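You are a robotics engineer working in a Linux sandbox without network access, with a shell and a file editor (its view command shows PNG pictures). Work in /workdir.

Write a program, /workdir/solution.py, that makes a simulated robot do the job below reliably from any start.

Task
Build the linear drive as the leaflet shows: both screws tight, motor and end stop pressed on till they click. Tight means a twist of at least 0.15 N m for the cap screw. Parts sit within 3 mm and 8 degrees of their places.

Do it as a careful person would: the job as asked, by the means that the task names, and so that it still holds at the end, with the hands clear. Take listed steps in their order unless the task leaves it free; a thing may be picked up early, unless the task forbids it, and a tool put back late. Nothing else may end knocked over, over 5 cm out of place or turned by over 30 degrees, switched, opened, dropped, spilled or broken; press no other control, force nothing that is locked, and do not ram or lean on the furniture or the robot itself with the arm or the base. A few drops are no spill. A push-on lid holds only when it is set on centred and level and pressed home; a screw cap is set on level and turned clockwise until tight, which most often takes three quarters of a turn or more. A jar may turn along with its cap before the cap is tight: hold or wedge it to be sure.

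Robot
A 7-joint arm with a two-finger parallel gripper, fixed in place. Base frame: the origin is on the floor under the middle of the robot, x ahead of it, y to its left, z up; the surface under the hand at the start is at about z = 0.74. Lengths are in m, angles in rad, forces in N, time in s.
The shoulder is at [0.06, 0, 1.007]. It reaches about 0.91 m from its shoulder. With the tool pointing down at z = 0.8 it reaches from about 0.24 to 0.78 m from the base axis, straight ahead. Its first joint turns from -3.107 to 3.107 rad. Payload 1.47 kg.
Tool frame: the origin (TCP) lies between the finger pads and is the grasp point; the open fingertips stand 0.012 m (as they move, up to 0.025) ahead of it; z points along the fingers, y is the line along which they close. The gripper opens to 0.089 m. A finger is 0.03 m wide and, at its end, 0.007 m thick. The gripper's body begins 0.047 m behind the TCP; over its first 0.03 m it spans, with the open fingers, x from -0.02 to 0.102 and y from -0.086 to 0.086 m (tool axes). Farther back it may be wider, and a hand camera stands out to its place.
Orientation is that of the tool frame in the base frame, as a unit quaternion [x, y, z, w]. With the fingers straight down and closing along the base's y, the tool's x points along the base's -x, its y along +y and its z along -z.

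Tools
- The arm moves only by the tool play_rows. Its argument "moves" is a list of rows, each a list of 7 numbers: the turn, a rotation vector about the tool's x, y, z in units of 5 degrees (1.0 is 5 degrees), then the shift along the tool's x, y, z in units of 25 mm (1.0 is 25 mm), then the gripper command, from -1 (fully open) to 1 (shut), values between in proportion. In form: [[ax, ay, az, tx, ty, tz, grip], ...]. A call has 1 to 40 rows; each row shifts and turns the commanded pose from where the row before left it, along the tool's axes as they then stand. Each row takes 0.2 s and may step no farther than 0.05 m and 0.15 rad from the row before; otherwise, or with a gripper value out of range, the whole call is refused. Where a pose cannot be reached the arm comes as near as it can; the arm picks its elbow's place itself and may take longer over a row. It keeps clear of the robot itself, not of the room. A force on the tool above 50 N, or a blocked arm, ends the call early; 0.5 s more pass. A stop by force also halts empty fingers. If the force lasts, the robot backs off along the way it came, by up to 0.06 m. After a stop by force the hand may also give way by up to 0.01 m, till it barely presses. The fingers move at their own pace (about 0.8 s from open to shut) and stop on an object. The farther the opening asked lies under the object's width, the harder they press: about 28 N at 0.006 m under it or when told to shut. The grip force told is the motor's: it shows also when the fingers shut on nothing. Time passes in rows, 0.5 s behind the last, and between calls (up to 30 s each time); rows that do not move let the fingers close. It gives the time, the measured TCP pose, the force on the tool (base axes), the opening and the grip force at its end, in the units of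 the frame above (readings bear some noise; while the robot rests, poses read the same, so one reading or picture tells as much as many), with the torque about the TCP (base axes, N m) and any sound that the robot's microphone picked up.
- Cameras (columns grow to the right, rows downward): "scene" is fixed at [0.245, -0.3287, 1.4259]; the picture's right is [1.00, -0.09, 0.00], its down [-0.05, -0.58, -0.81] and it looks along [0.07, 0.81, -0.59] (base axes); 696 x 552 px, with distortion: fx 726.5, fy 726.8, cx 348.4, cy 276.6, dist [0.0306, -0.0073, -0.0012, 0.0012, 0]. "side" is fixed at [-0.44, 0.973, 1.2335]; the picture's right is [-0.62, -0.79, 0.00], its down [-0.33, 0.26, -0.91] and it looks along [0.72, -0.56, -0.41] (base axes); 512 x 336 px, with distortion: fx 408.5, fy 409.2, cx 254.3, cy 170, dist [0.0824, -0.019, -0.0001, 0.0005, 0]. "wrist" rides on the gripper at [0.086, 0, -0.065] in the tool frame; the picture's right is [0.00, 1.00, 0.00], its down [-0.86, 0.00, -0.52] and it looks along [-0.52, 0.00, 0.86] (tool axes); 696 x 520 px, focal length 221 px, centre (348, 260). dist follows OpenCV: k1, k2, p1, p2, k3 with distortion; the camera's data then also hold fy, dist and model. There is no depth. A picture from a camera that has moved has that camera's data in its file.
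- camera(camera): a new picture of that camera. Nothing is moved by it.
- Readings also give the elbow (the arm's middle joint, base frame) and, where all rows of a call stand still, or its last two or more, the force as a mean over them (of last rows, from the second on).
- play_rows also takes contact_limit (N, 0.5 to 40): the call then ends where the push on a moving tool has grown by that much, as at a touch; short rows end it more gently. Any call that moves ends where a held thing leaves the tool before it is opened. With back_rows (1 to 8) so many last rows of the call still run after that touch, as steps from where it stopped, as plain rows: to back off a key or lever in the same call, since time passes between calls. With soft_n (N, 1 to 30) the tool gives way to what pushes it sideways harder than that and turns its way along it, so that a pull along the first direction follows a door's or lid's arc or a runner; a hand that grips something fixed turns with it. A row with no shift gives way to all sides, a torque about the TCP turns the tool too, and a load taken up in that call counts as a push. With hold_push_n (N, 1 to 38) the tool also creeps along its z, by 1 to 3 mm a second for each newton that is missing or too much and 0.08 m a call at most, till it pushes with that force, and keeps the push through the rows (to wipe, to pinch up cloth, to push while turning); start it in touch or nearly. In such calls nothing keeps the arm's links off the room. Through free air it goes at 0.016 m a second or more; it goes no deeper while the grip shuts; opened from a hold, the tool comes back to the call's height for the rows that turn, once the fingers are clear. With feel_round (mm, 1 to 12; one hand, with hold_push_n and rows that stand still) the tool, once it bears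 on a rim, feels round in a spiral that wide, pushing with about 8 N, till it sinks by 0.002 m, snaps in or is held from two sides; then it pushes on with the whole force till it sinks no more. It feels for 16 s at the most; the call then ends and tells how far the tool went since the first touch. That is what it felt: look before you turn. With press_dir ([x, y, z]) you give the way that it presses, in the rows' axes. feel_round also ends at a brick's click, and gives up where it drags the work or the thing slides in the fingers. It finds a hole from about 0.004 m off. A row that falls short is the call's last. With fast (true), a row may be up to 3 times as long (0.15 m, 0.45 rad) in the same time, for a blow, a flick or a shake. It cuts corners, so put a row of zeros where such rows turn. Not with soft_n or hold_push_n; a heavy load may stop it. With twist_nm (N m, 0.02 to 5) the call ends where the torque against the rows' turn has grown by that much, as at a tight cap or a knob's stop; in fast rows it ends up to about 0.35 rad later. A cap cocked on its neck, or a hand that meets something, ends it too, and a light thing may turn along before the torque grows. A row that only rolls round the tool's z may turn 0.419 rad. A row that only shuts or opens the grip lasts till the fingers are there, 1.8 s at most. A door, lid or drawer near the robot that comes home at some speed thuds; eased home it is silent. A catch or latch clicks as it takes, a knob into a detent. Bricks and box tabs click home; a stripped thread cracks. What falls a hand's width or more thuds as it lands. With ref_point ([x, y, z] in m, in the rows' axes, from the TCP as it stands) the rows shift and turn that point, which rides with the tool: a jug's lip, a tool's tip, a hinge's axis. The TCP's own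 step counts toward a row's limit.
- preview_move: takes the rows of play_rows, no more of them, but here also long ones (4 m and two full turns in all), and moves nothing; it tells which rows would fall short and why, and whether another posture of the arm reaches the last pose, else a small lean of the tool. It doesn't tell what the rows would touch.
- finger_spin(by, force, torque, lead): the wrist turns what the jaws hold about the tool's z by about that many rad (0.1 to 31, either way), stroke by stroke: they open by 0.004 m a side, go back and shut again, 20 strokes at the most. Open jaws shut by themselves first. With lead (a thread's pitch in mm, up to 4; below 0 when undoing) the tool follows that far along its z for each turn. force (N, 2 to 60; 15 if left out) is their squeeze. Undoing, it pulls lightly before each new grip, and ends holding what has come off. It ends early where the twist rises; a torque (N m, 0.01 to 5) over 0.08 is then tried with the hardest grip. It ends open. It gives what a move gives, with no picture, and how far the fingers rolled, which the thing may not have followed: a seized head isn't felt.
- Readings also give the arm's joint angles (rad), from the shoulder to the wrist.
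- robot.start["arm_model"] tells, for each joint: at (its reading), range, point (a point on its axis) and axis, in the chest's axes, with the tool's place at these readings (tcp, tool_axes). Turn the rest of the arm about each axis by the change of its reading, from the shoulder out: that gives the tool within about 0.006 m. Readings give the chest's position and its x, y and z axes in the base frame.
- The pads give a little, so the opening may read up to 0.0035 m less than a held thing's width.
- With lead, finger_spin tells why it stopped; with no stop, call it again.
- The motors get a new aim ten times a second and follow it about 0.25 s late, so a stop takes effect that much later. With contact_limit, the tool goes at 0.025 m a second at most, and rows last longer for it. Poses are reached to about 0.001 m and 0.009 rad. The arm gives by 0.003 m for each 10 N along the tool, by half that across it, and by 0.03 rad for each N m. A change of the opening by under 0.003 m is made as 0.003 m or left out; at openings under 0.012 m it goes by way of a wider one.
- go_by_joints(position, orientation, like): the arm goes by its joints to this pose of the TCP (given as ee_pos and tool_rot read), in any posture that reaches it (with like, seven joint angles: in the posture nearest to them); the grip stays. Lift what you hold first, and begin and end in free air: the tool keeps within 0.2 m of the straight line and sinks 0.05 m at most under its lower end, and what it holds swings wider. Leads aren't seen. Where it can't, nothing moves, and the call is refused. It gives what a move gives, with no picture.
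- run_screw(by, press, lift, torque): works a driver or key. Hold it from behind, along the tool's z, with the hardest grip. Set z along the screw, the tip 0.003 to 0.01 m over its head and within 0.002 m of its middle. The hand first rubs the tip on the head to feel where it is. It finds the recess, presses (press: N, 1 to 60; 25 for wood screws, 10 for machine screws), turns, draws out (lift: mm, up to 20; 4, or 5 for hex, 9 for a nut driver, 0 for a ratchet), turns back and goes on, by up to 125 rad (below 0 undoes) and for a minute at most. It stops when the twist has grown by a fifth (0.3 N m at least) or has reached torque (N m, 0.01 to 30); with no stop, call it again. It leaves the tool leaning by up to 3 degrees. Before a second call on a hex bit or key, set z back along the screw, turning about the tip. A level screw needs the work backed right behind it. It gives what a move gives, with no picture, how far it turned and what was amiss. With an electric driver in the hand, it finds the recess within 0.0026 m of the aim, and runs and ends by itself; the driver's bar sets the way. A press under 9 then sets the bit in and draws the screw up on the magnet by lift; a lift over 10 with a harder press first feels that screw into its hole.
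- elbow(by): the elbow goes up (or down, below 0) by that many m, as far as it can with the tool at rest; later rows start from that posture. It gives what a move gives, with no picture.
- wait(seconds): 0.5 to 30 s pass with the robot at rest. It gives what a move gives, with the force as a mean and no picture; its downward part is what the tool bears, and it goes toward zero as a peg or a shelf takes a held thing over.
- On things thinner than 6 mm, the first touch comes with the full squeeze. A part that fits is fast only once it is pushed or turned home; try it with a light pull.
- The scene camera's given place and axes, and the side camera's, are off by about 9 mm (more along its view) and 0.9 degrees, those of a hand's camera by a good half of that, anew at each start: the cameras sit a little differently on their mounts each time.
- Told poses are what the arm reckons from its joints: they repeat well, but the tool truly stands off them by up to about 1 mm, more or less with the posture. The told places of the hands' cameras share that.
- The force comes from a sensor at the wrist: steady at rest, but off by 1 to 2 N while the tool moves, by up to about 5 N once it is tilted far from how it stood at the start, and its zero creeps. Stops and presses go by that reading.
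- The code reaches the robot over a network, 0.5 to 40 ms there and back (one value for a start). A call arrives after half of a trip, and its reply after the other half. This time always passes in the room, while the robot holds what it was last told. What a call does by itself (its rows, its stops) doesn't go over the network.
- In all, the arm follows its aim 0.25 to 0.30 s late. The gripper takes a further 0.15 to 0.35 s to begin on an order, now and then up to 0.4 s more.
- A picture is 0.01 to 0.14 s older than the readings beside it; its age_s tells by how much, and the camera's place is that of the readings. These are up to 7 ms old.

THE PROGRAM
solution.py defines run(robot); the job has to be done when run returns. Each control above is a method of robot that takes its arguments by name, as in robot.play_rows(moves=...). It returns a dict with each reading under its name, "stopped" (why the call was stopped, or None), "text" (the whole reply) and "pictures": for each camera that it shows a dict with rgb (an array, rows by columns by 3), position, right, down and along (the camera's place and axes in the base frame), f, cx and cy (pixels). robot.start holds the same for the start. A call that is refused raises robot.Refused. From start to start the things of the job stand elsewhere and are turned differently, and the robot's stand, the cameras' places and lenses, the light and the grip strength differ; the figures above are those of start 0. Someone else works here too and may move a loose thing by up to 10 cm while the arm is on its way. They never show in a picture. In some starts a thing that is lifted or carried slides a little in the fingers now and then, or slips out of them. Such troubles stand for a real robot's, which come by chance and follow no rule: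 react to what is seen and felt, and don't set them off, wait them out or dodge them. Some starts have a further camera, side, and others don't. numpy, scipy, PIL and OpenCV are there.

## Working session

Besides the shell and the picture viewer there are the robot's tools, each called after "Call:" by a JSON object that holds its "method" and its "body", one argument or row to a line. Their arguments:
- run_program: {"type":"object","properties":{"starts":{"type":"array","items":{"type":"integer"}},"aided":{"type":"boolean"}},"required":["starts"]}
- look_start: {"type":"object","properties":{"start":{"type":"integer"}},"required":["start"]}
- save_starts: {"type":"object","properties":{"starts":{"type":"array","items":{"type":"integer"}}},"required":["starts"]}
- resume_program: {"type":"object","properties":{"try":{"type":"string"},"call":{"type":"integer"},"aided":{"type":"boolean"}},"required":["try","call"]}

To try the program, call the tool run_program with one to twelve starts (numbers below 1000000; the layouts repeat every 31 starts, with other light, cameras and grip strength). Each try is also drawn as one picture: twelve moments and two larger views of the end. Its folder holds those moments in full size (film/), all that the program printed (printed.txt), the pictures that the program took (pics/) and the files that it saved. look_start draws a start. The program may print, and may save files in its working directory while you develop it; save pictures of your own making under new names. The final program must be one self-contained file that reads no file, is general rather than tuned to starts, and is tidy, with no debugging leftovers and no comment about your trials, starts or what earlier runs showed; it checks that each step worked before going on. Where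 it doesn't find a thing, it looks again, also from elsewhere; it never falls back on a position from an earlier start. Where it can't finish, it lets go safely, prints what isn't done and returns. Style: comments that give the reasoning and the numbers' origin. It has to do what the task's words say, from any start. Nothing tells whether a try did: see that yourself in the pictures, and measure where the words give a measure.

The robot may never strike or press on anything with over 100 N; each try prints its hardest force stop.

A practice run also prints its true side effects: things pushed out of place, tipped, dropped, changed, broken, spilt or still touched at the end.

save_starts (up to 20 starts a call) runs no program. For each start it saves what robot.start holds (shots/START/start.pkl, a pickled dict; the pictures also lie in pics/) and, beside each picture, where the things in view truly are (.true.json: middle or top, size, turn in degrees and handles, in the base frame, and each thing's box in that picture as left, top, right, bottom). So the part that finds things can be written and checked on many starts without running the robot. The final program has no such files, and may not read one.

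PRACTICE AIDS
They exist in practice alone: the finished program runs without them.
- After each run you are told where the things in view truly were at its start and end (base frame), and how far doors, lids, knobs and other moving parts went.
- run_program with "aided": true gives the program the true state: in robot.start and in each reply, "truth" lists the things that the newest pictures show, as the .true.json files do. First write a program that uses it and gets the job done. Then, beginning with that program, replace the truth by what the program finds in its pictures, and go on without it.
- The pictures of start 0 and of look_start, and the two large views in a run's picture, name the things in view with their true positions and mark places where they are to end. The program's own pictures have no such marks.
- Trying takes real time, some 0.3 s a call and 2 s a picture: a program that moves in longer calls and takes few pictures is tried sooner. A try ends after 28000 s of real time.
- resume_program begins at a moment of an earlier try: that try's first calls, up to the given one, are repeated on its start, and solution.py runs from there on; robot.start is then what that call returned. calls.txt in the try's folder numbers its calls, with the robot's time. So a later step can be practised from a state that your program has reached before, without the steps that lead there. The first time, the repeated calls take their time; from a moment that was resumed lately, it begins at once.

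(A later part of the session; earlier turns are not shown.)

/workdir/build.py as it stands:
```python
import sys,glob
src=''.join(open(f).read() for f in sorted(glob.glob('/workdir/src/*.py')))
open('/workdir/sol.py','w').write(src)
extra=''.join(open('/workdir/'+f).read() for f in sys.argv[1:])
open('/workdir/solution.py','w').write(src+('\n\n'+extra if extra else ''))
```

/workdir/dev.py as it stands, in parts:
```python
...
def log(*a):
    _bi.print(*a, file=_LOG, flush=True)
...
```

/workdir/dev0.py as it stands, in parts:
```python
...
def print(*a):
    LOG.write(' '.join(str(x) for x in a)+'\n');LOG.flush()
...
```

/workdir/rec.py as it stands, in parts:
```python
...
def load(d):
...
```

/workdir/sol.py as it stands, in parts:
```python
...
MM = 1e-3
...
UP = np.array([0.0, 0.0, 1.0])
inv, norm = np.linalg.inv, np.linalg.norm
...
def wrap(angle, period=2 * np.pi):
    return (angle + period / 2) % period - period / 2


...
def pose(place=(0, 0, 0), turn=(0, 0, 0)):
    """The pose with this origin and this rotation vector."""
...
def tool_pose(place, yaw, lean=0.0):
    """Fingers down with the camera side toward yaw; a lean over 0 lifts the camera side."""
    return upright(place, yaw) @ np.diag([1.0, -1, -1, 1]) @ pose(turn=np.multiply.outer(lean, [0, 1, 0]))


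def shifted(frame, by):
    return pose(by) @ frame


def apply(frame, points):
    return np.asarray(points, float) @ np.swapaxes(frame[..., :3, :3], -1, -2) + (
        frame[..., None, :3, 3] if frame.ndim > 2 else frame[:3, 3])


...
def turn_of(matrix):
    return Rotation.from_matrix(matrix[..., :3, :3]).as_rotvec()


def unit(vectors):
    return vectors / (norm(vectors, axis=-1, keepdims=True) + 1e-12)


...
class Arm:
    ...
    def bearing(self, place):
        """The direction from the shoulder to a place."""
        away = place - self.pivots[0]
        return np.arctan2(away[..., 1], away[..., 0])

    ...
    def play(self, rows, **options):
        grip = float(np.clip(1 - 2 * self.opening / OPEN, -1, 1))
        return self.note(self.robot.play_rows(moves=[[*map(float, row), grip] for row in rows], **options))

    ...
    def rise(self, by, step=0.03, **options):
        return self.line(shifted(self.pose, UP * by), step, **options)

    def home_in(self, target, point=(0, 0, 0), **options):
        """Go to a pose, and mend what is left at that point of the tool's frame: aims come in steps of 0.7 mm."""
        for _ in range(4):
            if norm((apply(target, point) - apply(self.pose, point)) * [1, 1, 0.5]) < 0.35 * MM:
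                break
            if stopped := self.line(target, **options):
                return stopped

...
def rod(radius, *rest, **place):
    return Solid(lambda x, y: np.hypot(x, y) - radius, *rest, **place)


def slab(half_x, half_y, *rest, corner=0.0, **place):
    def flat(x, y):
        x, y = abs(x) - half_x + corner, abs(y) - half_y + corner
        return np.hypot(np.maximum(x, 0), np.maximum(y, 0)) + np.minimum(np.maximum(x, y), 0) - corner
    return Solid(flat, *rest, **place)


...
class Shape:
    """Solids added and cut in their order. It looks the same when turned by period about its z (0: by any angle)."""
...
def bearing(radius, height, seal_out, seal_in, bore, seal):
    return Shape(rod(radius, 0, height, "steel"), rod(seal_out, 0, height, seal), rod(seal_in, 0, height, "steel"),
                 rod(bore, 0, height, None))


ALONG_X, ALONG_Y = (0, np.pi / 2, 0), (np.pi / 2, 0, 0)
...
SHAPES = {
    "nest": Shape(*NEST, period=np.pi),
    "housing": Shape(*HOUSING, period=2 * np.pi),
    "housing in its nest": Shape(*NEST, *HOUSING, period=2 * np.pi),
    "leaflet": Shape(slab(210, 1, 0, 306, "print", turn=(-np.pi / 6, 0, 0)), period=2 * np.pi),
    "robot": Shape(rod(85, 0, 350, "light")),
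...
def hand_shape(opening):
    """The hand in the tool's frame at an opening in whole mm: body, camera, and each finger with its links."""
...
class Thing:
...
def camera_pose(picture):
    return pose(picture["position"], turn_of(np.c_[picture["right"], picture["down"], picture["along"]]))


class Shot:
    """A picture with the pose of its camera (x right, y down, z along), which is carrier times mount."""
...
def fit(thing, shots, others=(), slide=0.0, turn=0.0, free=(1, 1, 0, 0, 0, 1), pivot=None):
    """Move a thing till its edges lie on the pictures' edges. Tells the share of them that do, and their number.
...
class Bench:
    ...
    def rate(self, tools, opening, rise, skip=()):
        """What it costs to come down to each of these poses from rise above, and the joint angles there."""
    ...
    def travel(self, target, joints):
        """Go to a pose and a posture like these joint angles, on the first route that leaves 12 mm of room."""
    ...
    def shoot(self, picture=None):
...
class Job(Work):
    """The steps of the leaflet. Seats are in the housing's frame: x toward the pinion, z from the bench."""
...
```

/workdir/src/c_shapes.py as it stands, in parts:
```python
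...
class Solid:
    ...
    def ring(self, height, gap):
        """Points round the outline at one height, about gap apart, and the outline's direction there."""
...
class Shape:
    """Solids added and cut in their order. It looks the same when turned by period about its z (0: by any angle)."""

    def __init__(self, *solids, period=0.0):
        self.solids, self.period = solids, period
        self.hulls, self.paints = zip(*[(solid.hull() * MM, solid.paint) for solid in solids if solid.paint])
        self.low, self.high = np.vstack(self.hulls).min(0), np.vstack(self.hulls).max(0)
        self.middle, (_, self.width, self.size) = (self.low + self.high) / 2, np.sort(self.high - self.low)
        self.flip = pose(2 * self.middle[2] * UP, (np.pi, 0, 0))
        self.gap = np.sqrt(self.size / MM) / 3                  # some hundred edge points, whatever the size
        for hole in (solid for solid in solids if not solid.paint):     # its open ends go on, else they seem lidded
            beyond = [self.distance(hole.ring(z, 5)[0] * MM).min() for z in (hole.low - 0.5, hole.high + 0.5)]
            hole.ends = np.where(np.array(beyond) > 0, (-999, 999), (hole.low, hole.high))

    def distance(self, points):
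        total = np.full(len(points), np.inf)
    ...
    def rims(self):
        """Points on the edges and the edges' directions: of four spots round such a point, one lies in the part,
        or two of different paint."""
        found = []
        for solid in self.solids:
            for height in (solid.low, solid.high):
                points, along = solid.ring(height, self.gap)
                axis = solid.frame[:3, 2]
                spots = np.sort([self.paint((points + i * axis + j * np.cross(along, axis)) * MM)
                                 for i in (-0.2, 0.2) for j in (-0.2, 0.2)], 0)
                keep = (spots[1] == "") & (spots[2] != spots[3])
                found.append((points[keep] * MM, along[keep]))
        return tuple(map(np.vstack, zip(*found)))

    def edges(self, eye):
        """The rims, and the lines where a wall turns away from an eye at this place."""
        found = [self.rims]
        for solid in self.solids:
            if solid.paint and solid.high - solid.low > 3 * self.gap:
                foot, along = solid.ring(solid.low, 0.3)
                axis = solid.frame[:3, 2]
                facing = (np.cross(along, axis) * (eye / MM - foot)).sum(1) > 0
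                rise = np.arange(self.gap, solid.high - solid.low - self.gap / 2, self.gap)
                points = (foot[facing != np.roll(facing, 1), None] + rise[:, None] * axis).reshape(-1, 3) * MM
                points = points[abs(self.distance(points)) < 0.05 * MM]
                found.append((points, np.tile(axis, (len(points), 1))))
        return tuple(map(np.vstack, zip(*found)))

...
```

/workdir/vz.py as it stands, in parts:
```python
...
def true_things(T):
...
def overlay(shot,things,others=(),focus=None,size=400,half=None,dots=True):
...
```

Call:
{"method": "run_program", "body": {
  "starts": [93,96,99,101],
  "aided": true
}}

```text
start 93: the program ran to its end; ended at 566 s after 410 calls; force stops 0; side effects: none; picture: runs/030_start93/film.png
truly, at the start (base frame, m): small black ball bearing middle [0.001, 0.637, 0.745], turned -68.0 degrees; white gear wheel middle [0.156, 0.513, 0.751], turned -1.0 degrees; brass pinion middle [0.182, 0.39, 0.752], turned -76.0 degrees; short threaded spindle middle [0.495, 0.41, 0.835], turned -45.0 degrees; blue housing cover middle [0.13, 0.697, 0.748], turned -103.0 degrees; large orange ball bearing middle [0.077, 0.569, 0.746], turned -134.0 degrees; red buffer ring middle [0.274, 0.251, 0.745], turned 35.0 degrees; bronze half nut middle [0.097, 0.397, 0.753], turned 125.0 degrees; bronze half nut middle [0.269, 0.409, 0.753], turned -129.0 degrees; green nut carriage middle [0.576, 0.434, 0.757], turned -151.0 degrees; cap screw middle [0.384, 0.613, 0.75], turned 138.0 degrees; cap screw middle [0.509, 0.488, 0.75], turned -147.0 degrees; yellow end stop middle [0.641, 0.4, 0.749], turned -142.0 degrees; black motor middle [0.448, 0.499, 0.778], turned 179.0 degrees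; tee handled hex key middle [0.495, 0.276, 0.798], turned -45.0 degrees; gear housing middle [0.339, 0.481, 0.77], turned -45.0 degrees
truly, at the end (base frame, m): small black ball bearing middle [0.325, 0.496, 0.756], turned -82.0 degrees; white gear wheel middle [0.325, 0.496, 0.773], turned -11.0 degrees; brass pinion middle [0.363, 0.458, 0.774], turned -70.0 degrees; short threaded spindle middle [0.325, 0.496, 0.841], turned -8.0 degrees; blue housing cover middle [0.34, 0.482, 0.795], turned -45.0 degrees; large orange ball bearing middle [0.077, 0.569, 0.746], turned -134.0 degrees; red buffer ring middle [0.274, 0.251, 0.745], turned 35.0 degrees; bronze half nut middle [0.097, 0.397, 0.753], turned 125.0 degrees; bronze half nut middle [0.269, 0.409, 0.753], turned -129.0 degrees; green nut carriage middle [0.576, 0.434, 0.757], turned -151.0 degrees; cap screw middle [0.273, 0.495, 0.797], turned 130.0 degrees; cap screw middle [0.407, 0.467, 0.797], turned -134.0 degrees; yellow end stop middle [0.641, 0.4, 0.749], turned -142.0 degrees; black motor middle [0.448, 0.499, 0.778], turned 179.0 degrees; gear housing middle [0.34, 0.481, 0.77], turned -45.0 degrees; tee handled hex key middle [0.495, 0.276, 0.798], turned -45.0 degrees
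Trying again: the pinion has been moved.
exit

start 96: the program ran to its end; ended at 474 s after 346 calls; force stops 0; side effects: none; picture: runs/030_start96/film.png
truly, at the start (base frame, m): small black ball bearing middle [0.425, 0.203, 0.745], turned -124.0 degrees; white gear wheel middle [0.121, 0.593, 0.751], turned 140.0 degrees; brass pinion middle [0.239, 0.476, 0.752], turned 145.0 degrees; short threaded spindle middle [0.566, 0.339, 0.835], turned -45.0 degrees; blue housing cover middle [0.331, 0.612, 0.748], turned 142.0 degrees; large orange ball bearing middle [0.171, 0.434, 0.746], turned 8.0 degrees; red buffer ring middle [0.126, 0.377, 0.745], turned 35.0 degrees; bronze half nut middle [0.318, 0.287, 0.753], turned -129.0 degrees; bronze half nut middle [0.289, 0.387, 0.753], turned 108.0 degrees; green nut carriage middle [0.242, 0.335, 0.757], turned -127.0 degrees; cap screw middle [0.329, 0.164, 0.75], turned 169.0 degrees; cap screw middle [0.452, 0.051, 0.75], turned -74.0 degrees; yellow end stop middle [0.416, 0.291, 0.749], turned 150.0 degrees; black motor middle [0.449, 0.131, 0.778], turned -40.0 degrees
truly, at the end (base frame, m): small black ball bearing middle [0.396, 0.425, 0.756], turned -80.0 degrees; white gear wheel middle [0.396, 0.425, 0.773], turned 125.0 degrees; brass pinion middle [0.433, 0.387, 0.774], turned 138.0 degrees; short threaded spindle middle [0.395, 0.424, 0.842], turned -56.0 degrees; blue housing cover middle [0.41, 0.41, 0.795], turned -45.0 degrees; large orange ball bearing middle [0.171, 0.434, 0.746], turned 8.0 degrees; red buffer ring middle [0.126, 0.377, 0.745], turned 35.0 degrees; bronze half nut middle [0.318, 0.287, 0.753], turned -129.0 degrees; bronze half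 nut middle [0.289, 0.387, 0.753], turned 108.0 degrees; green nut carriage middle [0.242, 0.335, 0.757], turned -127.0 degrees; cap screw middle [0.344, 0.425, 0.797], turned -91.0 degrees; cap screw middle [0.477, 0.395, 0.797], turned -28.0 degrees; yellow end stop middle [0.416, 0.291, 0.749], turned 150.0 degrees; black motor middle [0.449, 0.131, 0.778], turned -40.0 degrees; gear housing middle [0.41, 0.41, 0.77], turned -45.0 degrees; leaflet middle [0.56, 0.653, 0.873], turned -46.0 degrees
exit

start 99: the program ran to its end; ended at 732 s after 512 calls; force stops 0; side effects: none; picture: runs/030_start99/film.png
truly, at the start (base frame, m): small black ball bearing middle [0.66, 0.055, 0.745], turned 94.0 degrees; white gear wheel middle [0.368, 0.334, 0.751], turned -16.0 degrees; brass pinion middle [0.371, 0.125, 0.752], turned -115.0 degrees; short threaded spindle middle [0.59, -0.16, 0.835], turned -90.0 degrees; blue housing cover middle [0.636, 0.249, 0.748], turned 174.0 degrees; large orange ball bearing middle [0.29, 0.152, 0.746], turned -169.0 degrees; red buffer ring middle [0.653, -0.028, 0.745], turned 14.0 degrees; bronze half nut middle [0.489, 0.172, 0.753], turned 177.0 degrees; bronze half nut middle [0.389, -0.086, 0.753], turned -14.0 degrees; green nut carriage middle [0.33, -0.201, 0.757], turned 126.0 degrees; cap screw middle [0.68, -0.33, 0.75], turned -89.0 degrees; cap screw middle [0.537, -0.157, 0.75], turned 8.0 degrees; yellow end stop middle [0.666, -0.153, 0.749], turned -32.0 degrees; black motor middle [0.664, 0.122, 0.778], turned -178.0 degrees; gear housing middle [0.53, 0.0, 0.77], turned -90.0 degrees
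truly, at the end (base frame, m): small black ball bearing middle [0.53, 0.02, 0.756], turned 126.0 degrees; white gear wheel middle [0.53, 0.02, 0.773], turned -72.0 degrees; brass pinion middle [0.531, -0.033, 0.774], turned -141.0 degrees; short threaded spindle middle [0.531, 0.02, 0.841], turned -70.0 degrees; blue housing cover middle [0.53, 0.0, 0.795], turned -90.0 degrees; large orange ball bearing middle [0.29, 0.152, 0.746], turned -169.0 degrees; red buffer ring middle [0.653, -0.028, 0.745], turned 14.0 degrees; bronze half nut middle [0.489, 0.172, 0.753], turned 177.0 degrees; bronze half nut middle [0.389, -0.086, 0.753], turned -14.0 degrees; green nut carriage middle [0.33, -0.201, 0.757], turned 126.0 degrees; cap screw middle [0.567, -0.058, 0.797], turned 0.0 degrees; cap screw middle [0.493, 0.057, 0.797], turned 126.0 degrees; yellow end stop middle [0.666, -0.153, 0.749], turned -32.0 degrees; black motor middle [0.664, 0.122, 0.778], turned -178.0 degrees; gear housing middle [0.53, 0.0, 0.77], turned -90.0 degrees; tee handled hex key middle [0.495, -0.255, 0.798], turned -90.0 degrees
Trying again: a part has slipped out of the fingers.
Trying again: a part has slipped out of the fingers.
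Trying again: the fingers did not close on the screw.
exit

start 101: the program ran to its end; ended at 500 s after 368 calls; force stops 0; side effects: none; picture: runs/030_start101/film.png
truly, at the start (base frame, m): small black ball bearing middle [0.157, 0.512, 0.745], turned -108.0 degrees; white gear wheel middle [0.067, 0.581, 0.751], turned 103.0 degrees; brass pinion middle [0.363, 0.289, 0.752], turned -47.0 degrees; short threaded spindle middle [0.53, 0.375, 0.835], turned -45.0 degrees; blue housing cover middle [0.275, 0.637, 0.748], turned 107.0 degrees; large orange ball bearing middle [0.129, 0.43, 0.746], turned 76.0 degrees; red buffer ring middle [0.4, 0.169, 0.745], turned 9.0 degrees; bronze half nut middle [0.271, 0.389, 0.753], turned -22.0 degrees; bronze half nut middle [0.488, 0.318, 0.753], turned -97.0 degrees; green nut carriage middle [0.268, 0.312, 0.757], turned 55.0 degrees; cap screw middle [0.453, 0.12, 0.75], turned -44.0 degrees; cap screw middle [0.677, 0.178, 0.75], turned 137.0 degrees; yellow end stop middle [0.474, 0.038, 0.749], turned 154.0 degrees; black motor middle [0.443, 0.361, 0.778], turned 107.0 degrees; tee handled hex key middle [0.53, 0.24, 0.798], turned -45.0 degrees; gear housing middle [0.375, 0.445, 0.77], turned -45.0 degrees
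truly, at the end (base frame, m): small black ball bearing middle [0.361, 0.46, 0.756], turned -139.0 degrees; white gear wheel middle [0.361, 0.46, 0.773], turned 91.0 degrees; brass pinion middle [0.398, 0.423, 0.774], turned -24.0 degrees; short threaded spindle middle [0.361, 0.46, 0.841], turned -30.0 degrees; blue housing cover middle [0.375, 0.446, 0.795], turned -45.0 degrees; large orange ball bearing middle [0.129, 0.43, 0.746], turned 76.0 degrees; red buffer ring middle [0.4, 0.169, 0.745], turned 9.0 degrees; bronze half nut middle [0.271, 0.389, 0.753], turned -22.0 degrees; bronze half nut middle [0.488, 0.318, 0.753], turned -97.0 degrees; green nut carriage middle [0.268, 0.312, 0.757], turned 55.0 degrees; cap screw middle [0.309, 0.46, 0.797], turned 31.0 degrees; cap screw middle [0.442, 0.431, 0.797], turned -162.0 degrees; yellow end stop middle [0.474, 0.038, 0.749], turned 154.0 degrees; black motor middle [0.443, 0.361, 0.778], turned 107.0 degrees; gear housing middle [0.375, 0.446, 0.77], turned -45.0 degrees; tee handled hex key middle [0.53, 0.24, 0.798], turned -45.0 degrees
Trying again: the gear has been moved.
exit
```

```bash
cd /workdir; python lg.py 030 | head -60; grep STEP runs/030*/log.txt | grep tight
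```

```text
== 030_start93
   closely carriage 1.37 [0.5758 0.4335 0.7567]
136 207s INSTALL gear
    151 224s hold err (-0.4 -0.2 0.1|0 tilt 0/0) SLID [ 0.0264 -0.      3.7499] 0.0
170 246s INSTALL pinion
    STRAYED pinion (0.9 61.4 0.0|-4 tilt 0/0)
   !! 175 254s pick Trouble('the pinion has been moved')
   175 254s LOOK AGAIN pinion [0.1819 0.3894 0.752 ] lastfit 0.02 204 (0.9 61.4 0.0|-4 tilt 0/0)
   closely pinion -0.01 [0.1896 0.3925 0.7632]
   closely pinion 1.81 [0.1812 0.3283 0.752 ]
   207 292s found pinion [0.1812 0.3283 0.752 ] (0.2 0.3 0.0|-0 tilt 0/0)
292 410s INSTALL cover
    315 450s hold err (-0.5 -0.5 0.2|0 tilt 2/3) SLID [0.7033 0.     1.1104] 2.6
    340 480s inserted h 0.5 lean -2 guide (-0.2 -0.3 -0.1|-0 tilt 0/0) calls 48
374 524s INSTALL screw
END 410 565.9 cpu 99 MB 297
== 030_start96
   closely screw 1.53 [0.3304 0.1644 0.7505]
313 438s INSTALL screw
END 346 474.4 cpu 90 MB 302
== 030_start99
   closely orange bearing 1.17 [0.2901 0.152  0.746 ]
95 147s INSTALL black bearing
   !! 113 175s insert Trouble('a part has slipped out of the fingers')
   114 177s LOOK AGAIN black bearing [0.5308 0.0197 0.7655] lastfit 0.74 265 (0.8 -1.3 -47.5|0 tilt 0/0)
   closely black bearing 1.42 [0.5307 0.0197 0.7559]
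   128 193s found black bearing [0.5307 0.0197 0.7559] (0.7 -0.3 -0.1|0 tilt 0/0)
128 193s INSTALL gear
    147 227s hold err (0.4 0.3 0.7|2 tilt 0/1) SLID [ 0.2471 -0.      5.2472] 0.5
167 251s INSTALL pinion
   !! 182 270s travel Trouble('a part has slipped out of the fingers')
   183 272s LOOK AGAIN pinion [ 0.5306 -0.0326  0.8199] lastfit 0.74 102 (159.6 -157.6 67.9|3 tilt 0/0)
   closely pinion 1.68 [ 0.4998 -0.0149  0.7985]
   198 290s found pinion [ 0.4998 -0.0149  0.7985] (0.8 0.1 -0.5|-0 tilt 0/0)
321 479s INSTALL screw
   !! 333 498s pick Trouble('the fingers did not close on the screw')
   333 498s LOOK AGAIN screw [ 0.5384 -0.1577  0.7505] lastfit 0.85 71 (1.4 -0.7 0.5|0 tilt 0/0)
   closely screw 0.67 [ 0.5655 -0.1495  0.7575]
   closely screw 1.67 [ 0.4874 -0.1303  0.7463]
   370 545s found screw [ 0.4874 -0.1303  0.7463] (0.4 -0.3 0.3|0 tilt 77/76)
399 582s INSTALL screw
  SHIFT screw
   430 626s LOOK AGAIN screw [ 0.3914 -0.381   0.746 ] lastfit 0.17 50 (-0.6 1.0 0.0|0 tilt 77/76)
   closely screw 1.62 [ 0.3919 -0.3823  0.7467]
   443 640s found screw [ 0.3919 -0.3823  0.7467] (-0.1 -0.3 0.7|0 tilt 74/76)
  SHIFT screw
    458 662s hold err (-1.1 -0.2 0.2|0 tilt 2/2) SLID [-0.3272 -0.      1.9224] 2.1
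   467 674s LOOK AGAIN screw [ 0.3918 -0.3795  0.7516] lastfit 0.35 40 (-1.2 -0.5 1.6|0 tilt 0/0)
   closely screw 1.85 [ 0.3929 -0.3795  0.7505]
   480 688s found screw [ 0.3929 -0.3795  0.7505] (-0.1 -0.5 0.5|0 tilt 0/0)
END 512 732.2 cpu 138 MB 292
== 030_start101
117 171s INSTALL gear
    STRAYED gear (50.6 58.1 0.5|-2 tilt 0/0)
   !! 122 176s pick Trouble('the gear has been moved')
   122 176s LOOK AGAIN gear [0.0676 0.5811 0.7515] lastfit 0.07 250 (50.6 58.1 0.5|-2 tilt 0/0)
   closely gear 0.58 [0.0326 0.5306 0.7653]
   closely gear 1.77 [0.018  0.5233 0.7515]
   156 216s found gear [0.018  0.5233 0.7515] (1.0 0.3 0.5|-0 tilt 0/0)
333 460s INSTALL screw
runs/030_start101/log.txt:STEP 368 tightening the screws
runs/030_start93/log.txt:STEP 410 tightening the screws
runs/030_start96/log.txt:STEP 346 tightening the screws
runs/030_start99/log.txt:STEP 512 tightening the screws
```

```bash
cd /workdir && cat > xk.py <<'E'
def _tr(s,tag,screw):
    shot=s.shoot();T=s.robot.seen
    k=[t for t in T if 'key' in t['name']][0];sc=min([t for t in T if 'cap screw' in t['name']],key=lambda t:norm(t['centre']-screw.middle))
    a=s.arm
    log(tag,s.robot.n,'tip-head',(apply(a.pose,s.hold[:3,3])-apply(screw.pose,(0,0,.021)))*1e3,'key in hand',apply(inv(a.pose),k['centre'])*1e3,'tilt',k['tilt'],'kyaw',k['yaw'],'scr',sc['centre'],sc['yaw'],'rel %.0f'%wrap(k['yaw']-sc['yaw'],60),'F',a.force.round(1),'T',np.round(a.reply['ft_torque'],3),'j7 %.2f'%a.joints[6])
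    return shot
def _tighten(s,screw):
    arm=s.arm;head=apply(screw.pose,(0,0,.021));tip=s.hold[:3,3]
    log('hold',s.hold,'head',head)
    yaw=arm.bearing(head)+2.4
    tool=tool_pose((0,0,0),yaw)
    at=lambda p,t=tool:shifted(t,p-apply(t,tip))
    cost,joints=s.rate(at(head+UP*.006)[None],arm.width,.03);log(cost,joints)
    s.travel(at(head+UP*.03),joints[0]);_tr(s,'high',screw)
    arm.home_in(at(head+UP*.012),tip);_tr(s,'12',screw)
    arm.home_in(at(head+UP*.004),tip);_tr(s,'4',screw)
    for off in [(0,0),(1,0),(-1,0),(0,1),(0,-1),(2,0),(-2,0),(0,2),(0,-2),(4,0)]:
        arm.home_in(at(head+UP*.003+np.r_[off,0]*MM),tip)
        r=arm.rise(-.010,2*MM,contact_limit=3);_tr(s,'touch %s %s'%(off,r),screw)
        arm.rise(head[2]+.003-apply(arm.pose,tip)[2])
    for k in range(3):
        arm.home_in(at(head+UP*.003),tip)
        r=arm.rise(-.016,2*MM,contact_limit=3);_tr(s,'touch %s'%r,screw)
        for i in range(5):
            r=arm.play([[0,0,6,0,0,0]]*2+[np.zeros(6)],hold_push_n=5,twist_nm=.3);_tr(s,'  turn %s'%r,screw)
        arm.rise(head[2]+.003-apply(arm.pose,tip)[2]);_tr(s,'lifted',screw)
        arm.play([[0,0,-4,0,0,0]]*15)
    raise SystemExit
Job.tighten=_tighten
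E
sed -i 's/\[\[0,0,6,0,0,0\]\]\*2/[[0,0,4,0,0,0]]*3/' xk.py
python build.py dev.py x2.py xk.py
```

```text
(no output)
```

Call:
{"method": "resume_program", "body": {
  "try": "030_start96",
  "call": 346,
  "aided": true
}}

```text
start 96: the program ran to its end; ended at 647 s after 168 calls; force stops 0; side effects: drive key is still touched; picture: runs/031_start96/film.png
truly, at the start (base frame, m): small black ball bearing middle [0.425, 0.203, 0.745], turned -124.0 degrees; white gear wheel middle [0.121, 0.593, 0.751], turned 140.0 degrees; brass pinion middle [0.239, 0.476, 0.752], turned 145.0 degrees; short threaded spindle middle [0.566, 0.339, 0.835], turned -45.0 degrees; blue housing cover middle [0.331, 0.612, 0.748], turned 142.0 degrees; large orange ball bearing middle [0.171, 0.434, 0.746], turned 8.0 degrees; red buffer ring middle [0.126, 0.377, 0.745], turned 35.0 degrees; bronze half nut middle [0.318, 0.287, 0.753], turned -129.0 degrees; bronze half nut middle [0.289, 0.387, 0.753], turned 108.0 degrees; green nut carriage middle [0.242, 0.335, 0.757], turned -127.0 degrees; cap screw middle [0.329, 0.164, 0.75], turned 169.0 degrees; cap screw middle [0.452, 0.051, 0.75], turned -74.0 degrees; yellow end stop middle [0.416, 0.291, 0.749], turned 150.0 degrees; black motor middle [0.449, 0.131, 0.778], turned -40.0 degrees
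truly, at the end (base frame, m): small black ball bearing middle [0.396, 0.425, 0.756], turned -80.0 degrees; white gear wheel middle [0.396, 0.425, 0.773], turned 125.0 degrees; brass pinion middle [0.433, 0.387, 0.774], turned 138.0 degrees; short threaded spindle middle [0.395, 0.424, 0.842], turned -56.0 degrees; blue housing cover middle [0.41, 0.41, 0.795], turned -45.0 degrees; large orange ball bearing middle [0.171, 0.434, 0.746], turned 8.0 degrees; red buffer ring middle [0.126, 0.377, 0.745], turned 35.0 degrees; bronze half nut middle [0.318, 0.287, 0.753], turned -129.0 degrees; bronze half nut middle [0.289, 0.387, 0.753], turned 108.0 degrees; green nut carriage middle [0.242, 0.335, 0.757], turned -127.0 degrees; cap screw middle [0.344, 0.425, 0.797], turned -91.0 degrees; cap screw middle [0.477, 0.395, 0.794], turned -56.0 degrees; yellow end stop middle [0.416, 0.291, 0.749], turned 150.0 degrees; black motor middle [0.449, 0.131, 0.778], turned -40.0 degrees; tee handled hex key middle [0.476, 0.396, 0.862], turned -179.0 degrees; gear housing middle [0.41, 0.41, 0.77], turned -45.0 degrees
Trying again: the key is not where it was.
exit
```

```bash
cd /workdir; d=$(ls -d runs/* | tail -1); echo $d; cat $d/log.txt | cut -c1-260
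```

```text
runs/031_start96
resumed /workdir/runs/030_start96/state_346.pkl
STEP 346 tightening the screws
346 474s INSTALL key
  346 474s pick key [0.567  0.2058 0.7976] w 18 lean 0 cost 0.0
   !! 353 484s pick Trouble('the key is not where it was')
   353 484s LOOK AGAIN key [0.567  0.2058 0.7976] lastfit 0.49 64 (1.0 0.8 -0.4|0 tilt 0/0)
   closely key 1.20 [0.5666 0.2061 0.7976]
   366 499s found key [0.5667 0.2061 0.7976] (0.7 1.1 -0.4|0 tilt 0/0)
  366 499s pick key [0.5667 0.2061 0.7976] w 18 lean 0 cost 0.3
   picked w 0.0181 F 24 err (1.1 1.5 -0.4|0 tilt 0/0) share 0.45
hold [[-1.     -0.0068  0.0019 -0.0003]
 [-0.0068  1.     -0.0005 -0.0001]
 [-0.0019 -0.0005 -1.      0.1145]
 [ 0.      0.      0.      1.    ]] head [0.477  0.3972 0.807 ]
[0.] [[ 0.7618  0.3854  0.      1.6508  0.      1.1053 -2.3993]]
high 382 tip-head [ 0.4959  0.6637 30.404 ] key in hand [-0.0831 -0.9565 60.9004] tilt 0 kyaw -179.0 scr [0.477, 0.395, 0.797] -28.0 rel 29 F [ 0.1 -0.1 -0.4] T [ 0.01  0.01 -0.01] j7 -2.38
12 387 tip-head [-0.5467 -0.6662 12.1009] key in hand [ 0.3134 -0.7748 60.603 ] tilt 0 kyaw -179.0 scr [0.477, 0.395, 0.797] -28.0 rel 29 F [ 0.3 -0.2 -0.4] T [0.04 0.04 0.  ] j7 -2.39
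4 392 tip-head [ 0.6932 -0.2876  4.0032] key in hand [ 0.1616 -1.0249 60.4995] tilt 0 kyaw -179.0 scr [0.477, 0.395, 0.797] -28.0 rel 29 F [ 0.1 -0.1 -0.4] T [0.02 0.01 0.01] j7 -2.38
touch (0, 0) stopped in row 5: the force on the tool changed by as much as was asked; the commanded pose now lies on the row's line, as far along as the tool got 398 tip-head [ 1.0824 -1.4876 -0.7966] key in hand [ 0.5623 -0.9059 60.6996] tilt 0 kyaw -179.0 sc
touch (1, 0) stopped in row 4: the force on the tool changed by as much as was asked; the commanded pose now lies on the row's line, as far along as the tool got 405 tip-head [1.2012 0.1942 0.4033] key in hand [-0.3407 -0.5239 60.9018] tilt 0 kyaw -179.0 scr [
touch (-1, 0) stopped in row 4: the force on the tool changed by as much as was asked; the commanded pose now lies on the row's line, as far along as the tool got 409 tip-head [-0.932   0.627   0.3012] key in hand [ 0.0281 -1.0742 60.8031] tilt 1 kyaw -179.0 s
touch (0, 1) stopped in row 4: the force on the tool changed by as much as was asked; the commanded pose now lies on the row's line, as far along as the tool got 416 tip-head [0.8899 2.4182 0.3055] key in hand [ 0.5054 -1.2535 60.7903] tilt 1 kyaw -179.0 scr [
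touch (0, -1) stopped in row 4: the force on the tool changed by as much as was asked; the commanded pose now lies on the row's line, as far along as the tool got 423 tip-head [0.9899 0.1074 0.4054] key in hand [ 0.6005 -0.947  60.893 ] tilt 1 kyaw -179.0 scr 
touch (2, 0) stopped in row 3: the force on the tool changed by as much as was asked; the commanded pose now lies on the row's line, as far along as the tool got 430 tip-head [ 2.3837 -0.2283  0.3031] key in hand [-0.1327 -1.0613 60.8001] tilt 0 kyaw -179.0 sc
touch (-2, 0) stopped in row 4: the force on the tool changed by as much as was asked; the commanded pose now lies on the row's line, as far along as the tool got 437 tip-head [-1.1737  0.0369  0.4028] key in hand [ 0.3326 -1.3354 60.8984] tilt 0 kyaw -179.0 s
touch (0, 2) stopped in row 4: the force on the tool changed by as much as was asked; the commanded pose now lies on the row's line, as far along as the tool got 444 tip-head [-0.1354  2.2856  0.3034] key in hand [-0.0382 -1.2859 60.7944] tilt 1 kyaw -179.0 sc
touch (0, -2) stopped in row 4: the force on the tool changed by as much as was asked; the commanded pose now lies on the row's line, as far along as the tool got 451 tip-head [-0.1985 -0.4242  0.4048] key in hand [ 0.4742 -1.4267 60.8894] tilt 1 kyaw -179.0 s
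touch (4, 0) stopped in row 4: the force on the tool changed by as much as was asked; the commanded pose now lies on the row's line, as far along as the tool got 456 tip-head [4.4136 0.7164 0.5027] key in hand [-0.0785 -1.0313 61.0002] tilt 0 kyaw -179.0 scr [
touch stopped in row 4: the force on the tool changed by as much as was asked; the commanded pose now lies on the row's line, as far along as the tool got 463 tip-head [-0.037   0.1353  0.4056] key in hand [ 0.5867 -0.9619 60.8929] tilt 1 kyaw -179.0 scr [0.47
  turn None 465 tip-head [0.2766 0.4351 0.1041] key in hand [-1.4694 -0.7187 60.5919] tilt 0 kyaw 121.0 scr [0.477, 0.395, 0.797] -63.0 rel 4 F [ 0.4 -0.9  4.5] T [-0.07 -0.02  0.  ] j7 -1.36
  turn None 467 tip-head [ 0.8635 -0.7912 -1.2981] key in hand [-1.6682  0.1001 60.1916] tilt 0 kyaw 61.0 scr [0.477, 0.395, 0.797] -113.0 rel -6 F [ 0.5 -0.6  3.7] T [-0.06 -0.07  0.  ] j7 -0.35
  turn None 469 tip-head [ 0.8851 -0.6499 -1.4984] key in hand [-0.8419  1.4397 59.9945] tilt 0 kyaw 0.0 scr [0.477, 0.395, 0.796] -171.0 rel -9 F [ 1.6 -1.3  4.9] T [-0.12 -0.18 -0.01] j7 0.67
  turn None 471 tip-head [ 1.0931 -0.7206 -1.598 ] key in hand [ 0.4339  1.4192 60.8954] tilt 0 kyaw -59.0 scr [0.477, 0.395, 0.796] 131.0 rel -10 F [ 0.3 -1.5  5.4] T [-0.14  0.02  0.01] j7 1.67
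  turn None 473 tip-head [ 1.2536 -1.123  -1.8967] key in hand [ 1.0381  0.5115 60.597 ] tilt 0 kyaw -119.0 scr [0.477, 0.395, 0.796] 72.0 rel -11 F [ 1.6 -1.5  3.8] T [-0.15 -0.16  0.  ] j7 2.67
lifted 475 tip-head [-0.5095 -0.1739 -0.3972] key in hand [ 0.6538 -0.1144 60.098 ] tilt 0 kyaw -119.0 scr [0.477, 0.395, 0.796] 72.0 rel -11 F [ 0.2  0.  -0.3] T [ 0.    0.02 -0.01] j7 2.67
touch stopped in row 4: the force on the tool changed by as much as was asked; the commanded pose now lies on the row's line, as far along as the tool got 482 tip-head [ 0.0706  0.932  -0.394 ] key in hand [ 0.451  -0.9456 60.0939] tilt 0 kyaw -179.0 scr [0.47
  turn None 484 tip-head [ 0.9483  1.5833 -0.593 ] key in hand [-1.3603 -1.2423 60.8886] tilt 0 kyaw 121.0 scr [0.477, 0.395, 0.796] 37.0 rel 24 F [0.1 0.3 4.3] T [0.03 0.01 0.  ] j7 -1.33
  turn None 486 tip-head [ 1.2842  0.4014 -0.9961] key in hand [-1.1413 -0.5086 60.4914] tilt 0 kyaw 61.0 scr [0.477, 0.395, 0.796] -9.0 rel 10 F [ 0.4 -0.6  4.4] T [-0.04 -0.04  0.  ] j7 -0.31
  turn None 488 tip-head [ 0.8076 -0.753  -5.792 ] key in hand [-0.4755  0.7631 60.7059] tilt 1 kyaw 1.0 scr [0.477, 0.395, 0.796] -55.0 rel -4 F [ 1.2 -1.3  2.7] T [-0.11 -0.16  0.  ] j7 0.70
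  turn None 490 tip-head [ 0.8952 -0.3635 -6.0938] key in hand [ 0.6442  1.0426 60.4116] tilt 1 kyaw -59.0 scr [0.477, 0.395, 0.795] -114.0 rel -5 F [ 1.  -2.8  4.6] T [-0.26 -0.14  0.01] j7 1.71
  turn None 492 tip-head [ 0.848  -0.403  -6.0938] key in hand [ 0.7332 -0.2059 60.4026] tilt 1 kyaw -119.0 scr [0.477, 0.395, 0.795] -174.0 rel -5 F [ 1.  -2.2  4.6] T [-0.26 -0.06  0.01] j7 2.70
lifted 494 tip-head [-0.9138  0.0976 -0.698 ] key in hand [ 0.5391  0.4776 60.7991] tilt 1 kyaw -119.0 scr [0.477, 0.395, 0.795] -175.0 rel -4 F [-0.1  0.  -0.2] T [ 0.01 -0.02  0.  ] j7 2.71
touch stopped in row 4: the force on the tool changed by as much as was asked; the commanded pose now lies on the row's line, as far along as the tool got 501 tip-head [-0.7997 -0.6589 -1.5992] key in hand [-0.0295 -1.7377 59.9018] tilt 1 kyaw -179.0 scr [0.47
  turn None 503 tip-head [ 1.3783 -1.2249 -2.4933] key in hand [-0.8549 -1.5295 60.9998] tilt 0 kyaw 121.0 scr [0.477, 0.395, 0.795] 163.0 rel 18 F [ 0.6 -0.7  4.4] T [-0.08 -0.05  0.  ] j7 -1.29
  turn None 505 tip-head [ 0.8731 -1.0254 -5.6935] key in hand [-1.8492  0.3017 59.8076] tilt 0 kyaw 61.0 scr [0.477, 0.395, 0.795] 120.0 rel 1 F [ 1.2 -0.5  0.3] T [-0.02 -0.1   0.  ] j7 -0.28
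  turn None 507 tip-head [ 0.6122 -0.7746 -6.5965] key in hand [-0.7475  0.7939 60.9062] tilt 1 kyaw 1.0 scr [0.477, 0.395, 0.795] 66.0 rel -5 F [ 0.9 -1.2  5. ] T [-0.11 -0.05  0.02] j7 0.73
  turn None 509 tip-head [ 0.8649 -0.6814 -6.799 ] key in hand [ 0.0258  0.9254 60.7012] tilt 1 kyaw -59.0 scr [0.477, 0.395, 0.795] 5.0 rel -4 F [ 1.  -1.5  3.8] T [-0.14 -0.12  0.01] j7 1.73
  turn None 511 tip-head [ 1.1885 -0.7568 -7.0968] key in hand [ 0.6956  0.3933 60.399 ] tilt 0 kyaw -119.0 scr [0.477, 0.395, 0.794] -55.0 rel -4 F [ 1.2 -1.7  3.1] T [-0.17 -0.14  0.02] j7 2.73
lifted 513 tip-head [-0.3006 -0.2134  0.5009] key in hand [ 1.0167  0.196  60.0031] tilt 1 kyaw -119.0 scr [0.477, 0.395, 0.794] -56.0 rel -3 F [ 0.  -0.1 -0.4] T [ 0.02 -0.01  0.  ] j7 2.73
END 514 647.1 cpu 17 MB 232
```

```bash
cd /workdir && cat mont.py | head -20; python - <<'E'
from vz import *
import collections
L=rec.load('031_start96');R=collections.defaultdict(lambda:[0,0,0]);t=L[0]['out']['time_s']
for l in L[1:]:
    tt=l['last']['time_s'];k=l['name']+('+push' if 'hold_push_n' in l['kw'] else '');R[k][0]+=1;R[k][1]+=l['real'];R[k][2]+=tt-t;t=tt
print(dict(R))
st_=pickle.load(open('runs/030_start96/state_346.pkl','rb'));mount=st_['plain']['mount'];told=st_['plain']['told_mount']
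S=[]
for l in L:
    if l['name']=='camera':
        p=rec.pic(l);c=pose(l['last']['ee_pos'],turn_of(camera_pose(p)@inv(told)))
        sh=Shot(p,c,mount,[Thing('hand',c,hand_shape(round(l['last']['gripper_width']*1000)))]);sh.n=l['n'];sh.truth=l['out'].get('truth') or [];S.append(sh)
print([s.n for s in S])
hold=np.array([[-1,-.0068,.0019,-.0003],[-.0068,1,-.0005,-.0001],[-.0019,-.0005,-1,.1145],[0,0,0,1]])
ims=[]
key=[t for t in true_things(S[0].truth) if t.name=='key'][0]
ims+= [overlay(S[0],[key],size=480,dots=d) for d in (False,True)]
for s in S:
    if s.n in(382,392):
        k=Thing('key',s.carrier@hold);ims+=[overlay(s,[k],size=480,dots=d) for d in (False,True)]
cv2.imwrite('v/a.png',np.vstack([np.hstack(ims[0::2]),np.hstack(ims[1::2])]))
E
```

```text
import sys,cv2,numpy as np
def mont(files,out,cols=2,scale=1.0,rot=False,crop=None):
    ims=[]
    for f in files:
        im=cv2.imread(f) if isinstance(f,str) else f
        if crop: im=im[crop[1]:crop[3],crop[0]:crop[2]]
        if rot: im=im[::-1,::-1].copy()
        im=cv2.resize(im,None,fx=scale,fy=scale,interpolation=cv2.INTER_CUBIC if scale>1 else cv2.INTER_AREA)
        if isinstance(f,str): cv2.putText(im,f.split('/')[-1][:-4],(5,15),0,.5,(0,0,255),1)
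        ims.append(im)
    h=max(i.shape[0] for i in ims);w=max(i.shape[1] for i in ims)
    rows=-(-len(ims)//cols);o=np.zeros((rows*h,cols*w,3),np.uint8)
    for k,i in enumerate(ims): o[k//cols*h:k//cols*h+i.shape[0],k%cols*w:k%cols*w+i.shape[1]]=i
    cv2.imwrite(out,o)
if __name__=='__main__':
    mont(sys.argv[3:],'v/m.png',int(sys.argv[1]),float(sys.argv[2]))
{'play_rows': [100, 114.67135429382324, 128.10000000000002], 'go_by_joints': [13, 15.982664823532104, 22.100000000000023], 'camera': [40, 29.139442205429077, 0.0], 'play_rows+push': [15, 48.587005376815796, 22.5]}
[353, 357, 362, 366, 370, 374, 382, 387, 392, 398, 405, 409, 416, 423, 430, 437, 444, 451, 456, 463, 465, 467, 469, 471, 473, 475, 482, 484, 486, 488, 490, 492, 494, 501, 503, 505, 507, 509, 511, 513]
```

View /workdir/v/a.png

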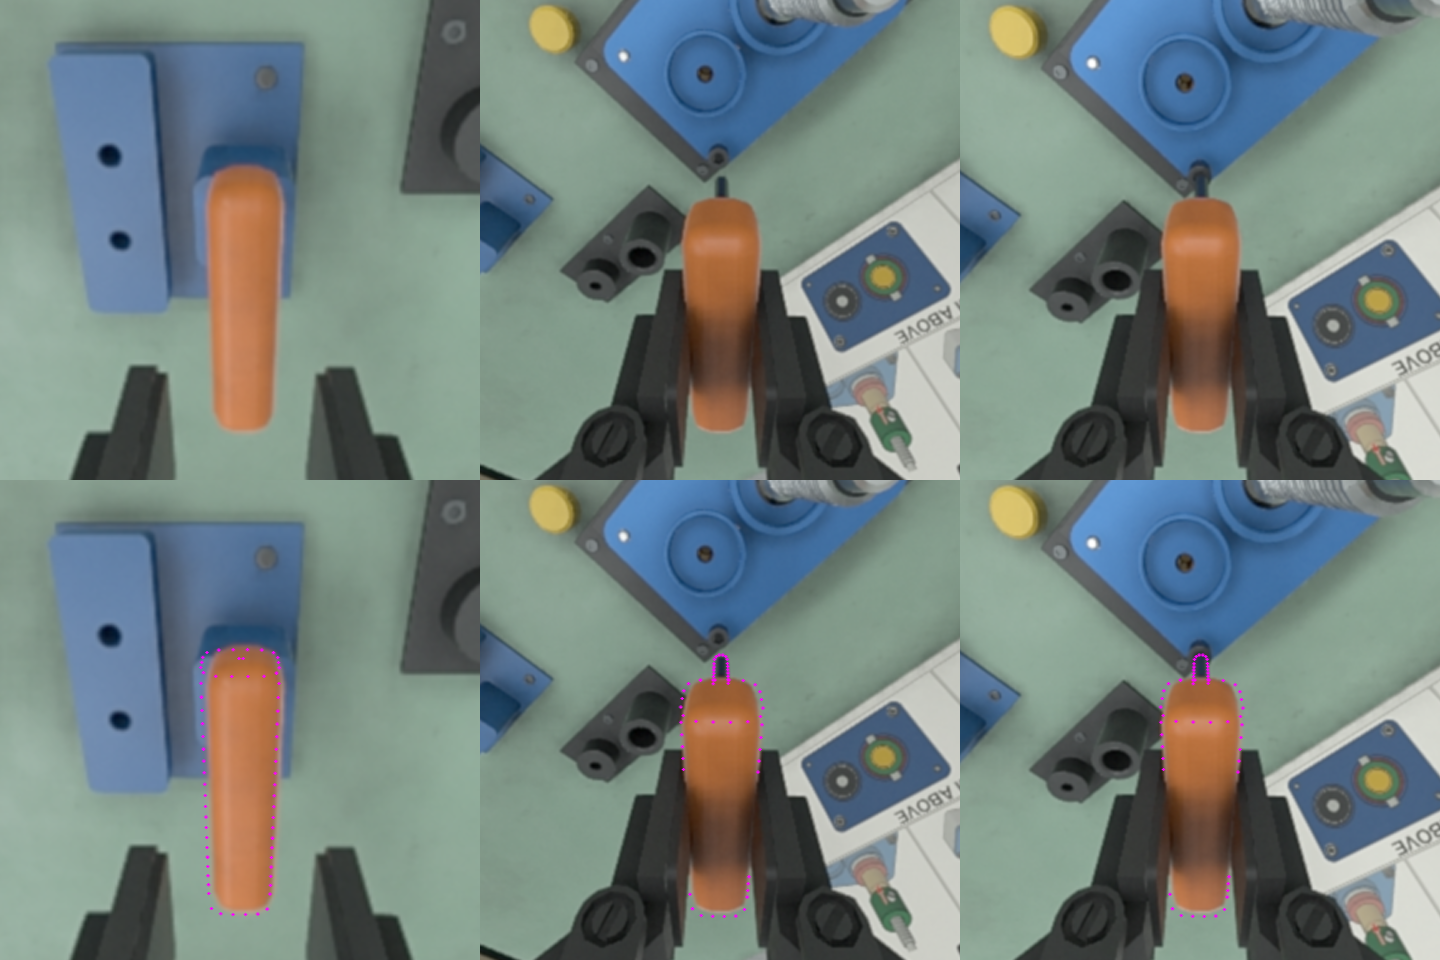

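```bash
cd /workdir
cat > t18.py <<'E'
# tune key shape
from vz import *
import sol,itertools
def shots_of(d,sd,a,b):
    st_=pickle.load(open(sd,'rb'));mount=st_['plain']['mount'];told=st_['plain']['told_mount'];S=[]
    for l in rec.load(d):
        if l['name']=='camera' and a<=l['n']<=b:
            p=rec.pic(l);c=pose(l['last']['ee_pos'],turn_of(camera_pose(p)@inv(told)))
            sh=Shot(p,c,mount,[Thing('hand',c,hand_shape(round(l['last']['gripper_width']*1000)))]);sh.n=l['n'];sh.truth=l['out'].get('truth') or [];S.append(sh)
    return S,[Thing(n,p) for n,p,*_ in st_['things']]
if __name__=='__main__':
  S,TH=shots_of('031_start96','runs/030_start96/state_346.pkl',0,392)
  key=[t for t in TH if t.name=='key'][0];others=[t for t in TH if t is not key]
  hold=np.array([[-1,-.0068,.0019,-.0003],[-.0068,1,-.0005,-.0001],[-.0019,-.0005,-1,.1145],[0,0,0,1]])
  def test(shape):
    out=[]
    for grp in ([S[0]],S[1:4],[S[4]]):
        k=Thing('key',key.pose,shape);out.append(fit(k,grp,others,2*MM)[0]);out.append(((k.middle-key.middle)*1e3)[:2].round(1))
    k=Thing('key',S[6].carrier@hold,shape);pv=S[6].carrier@pose((0,0,.015));out.append(fit(k,[S[6]],others,free=(0,0,1,0,1,0),pivot=pv)[0]);out.append(((inv(S[6].carrier)@k.pose)[:3,3]*1e3).round(1))
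    return ' '.join('%.2f'%o if np.isscalar(o) else str(o) for o in out)
  print(test(SHAPES['key']))
  for hl,hh,hw,c in [(35,8,9,4),(35,8.2,8.8,5),(34.6,7.6,9,5),(35.3,8.5,9,6),(35,9,9,7)]:
    print(hl,hh,hw,c,test(Shape(slab(hh,hw,-hl,hl,'orange',z=98,turn=ALONG_X,corner=c),rod(3.3,0,90,'dark'),period=np.pi)))
  for b,hl,h2 in [(31,35,7.6),(32,35,7.3),(33,35.5,7),(33,35.2,7.5)]:
    print(b,hl,h2,test(Shape(slab(9,9,-b,b,'orange',z=98,turn=ALONG_X,corner=5),slab(h2,h2,-hl,hl,'orange',z=98,turn=ALONG_X,corner=4),rod(3.3,0,90,'dark'),period=np.pi)))
E
python t18.py
```

```text
0.49 [0.  0.2] 0.50 [ 0.3 -0.2] 0.55 [ 0.  -0.2] 0.50 [ -1.4  -0.1 114.6]
35 8 9 4 0.56 [ 0.3 -0.6] 0.57 [-0.4  0.5] 0.54 [ 1.1 -1.3] 0.49 [ -1.7  -0.1 115.7]
35 8.2 8.8 5 0.74 [-0.7  0.4] 0.58 [-0.5  0.4] 0.76 [ 0.5 -1.2] 0.52 [ -1.9  -0.1 115.4]
34.6 7.6 9 5 0.76 [ 0.5 -0.6] 0.55 [-0.5  0.6] 0.82 [-1.3  1. ] 0.54 [ -0.8  -0.1 113.8]
35.3 8.5 9 6 0.75 [-0.3  0.2] 0.61 [-0.2  0.4] 0.73 [ 0.9 -1.3] 0.61 [ -1.8  -0.1 115.7]
35 9 9 7 0.76 [-0.5  0.4] 0.56 [-0.5  0.5] 0.78 [ 1.  -1.4] 0.60 [ -1.9  -0.1 115.8]
31 35 7.6 0.53 [ 0.2 -0. ] 0.48 [-0.6  0.7] 0.69 [ 0.9 -1.2] 0.54 [ -0.9  -0.1 114.1]
32 35 7.3 0.54 [-0.   0.2] 0.47 [-0.4  0.6] 0.61 [-0.8  0.3] 0.49 [ -1.3  -0.1 114.8]
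33 35.5 7 0.61 [ 0.8 -0.7] 0.45 [-0.3  0.5] 0.55 [ 0.2 -0.7] 0.47 [ -1.   -0.1 114.4]
33 35.2 7.5 0.59 [ 0.7 -0.6] 0.48 [-0.5  0.7] 0.59 [ 0.3 -0.8] 0.51 [ -1.4  -0.1 114.7]
```

```bash
cd /workdir && python - <<'E'
p='src/c_shapes.py';s=open(p).read()
s=s.replace('''    """Solids added and cut in their order. It looks the same when turned by period about its z (0: by any angle)."""

    def __init__(self, *solids, period=0.0):
        self.solids, self.period = solids, period''','''    """Solids added and cut in their order. It looks the same when turned by period about its z (0: by any angle).

    The rims of the first solid may be rounded off with a radius of blunt.
    """

    def __init__(self, *solids, period=0.0, blunt=0.0):
        self.solids, self.period, self.blunt = solids, period, blunt''')
s=s.replace('''        found = []
        for solid in self.solids:
            for height in (solid.low, solid.high):
                points, along''','''        found = []
        for solid in self.solids[bool(self.blunt):]:
            for height in (solid.low, solid.high):
                points, along''')
s=s.replace('''        found = [self.rims]
''','''        found, first = [self.rims], self.solids[0]
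        for height, way in ((first.low, -1), (first.high, 1)) if self.blunt else ():
            points, along = first.ring(height, self.gap / 2)
            end, side = way * first.frame[:3, 2], np.cross(along, first.frame[:3, 2])
            out = unit(np.cross(along, eye / MM - points))
            keep = (out @ end) * (out * side).sum(1) > 0        # a round rim shows only where it is the outline
            points += self.blunt * (out * np.sign(out @ end)[:, None] - end - side)
            found.append((points[keep] * MM, along[keep]))
''')
s=s.replace('''rise = np.arange(self.gap, solid.high - solid.low - self.gap / 2, self.gap)''','''rise = np.arange(self.gap, solid.high - solid.low - self.gap / 2 - self.blunt / 2, self.gap)''') if 0 else s
open(p,'w').write(s)
s=open('t18.py').read()
s=s[:s.index("  print(test(SHAPES")]+'''  for hl,hh,hw,c,b in [(36.3,9.2,9,5,4),(36,9,9,5,5),(36,9,9,4,4),(36,9,9,6,5),(36,9,9,6,6),(36.5,9,9,5,5),(35.5,9,9,5,4),(36,9,9,5,3),(36,9.3,9.3,6,5)]:
    print(hl,hh,hw,c,b,test(Shape(slab(hh,hw,-hl,hl,'orange',z=98,turn=ALONG_X,corner=c),rod(3.0,0,90,'dark'),period=np.pi,blunt=b)))
'''
open('t18.py','w').write(s)
E
python build.py; python t18.py
```

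```text
36.3 9.2 9 5 4 0.76 [-4.3  4.4] 0.59 [-0.1  0.3] 0.85 [ 5.  -5.2] 0.68 [ -2.5  -0.1 118.1]
36 9 9 5 5 0.74 [-1.4  1.6] 0.63 [-0.3  0.5] 0.74 [ 0.5 -0.6] 0.71 [ -2.3  -0.1 117.6]
36 9 9 4 4 0.65 [-5.5  5.7] 0.65 [-0.2  0.3] 0.65 [ 8.1 -8.3] 0.68 [ -2.8  -0.1 118.7]
36 9 9 6 5 0.82 [-0.6  0.7] 0.69 [-0.3  0.4] 0.97 [ 0.2 -0.5] 0.70 [ -1.9  -0.1 116.8]
36 9 9 6 6 0.82 [-0.6  0.7] 0.69 [-0.3  0.4] 0.97 [ 0.2 -0.5] 0.70 [ -1.9  -0.1 116.7]
36.5 9 9 5 5 0.76 [-1.5  1.7] 0.63 [-0.1  0.3] 0.69 [ 1.2 -1.4] 0.68 [ -2.4  -0.1 117.8]
35.5 9 9 5 4 0.76 [-1.4  1.6] 0.61 [-0.3  0.5] 0.69 [ 0.5 -0.7] 0.71 [ -2.3  -0.1 117.7]
36 9 9 5 3 0.69 [-1.6  1.7] 0.62 [-0.1  0.3] 0.69 [ 1.3 -1.5] 0.74 [ -2.5  -0.1 118.1]
36 9.3 9.3 6 5 0.67 [-0.   0.4] 0.58 [-0.2  0.5] 0.62 [-0.2 -0.7] 0.70 [ -3.1  -0.1 119.4]
```

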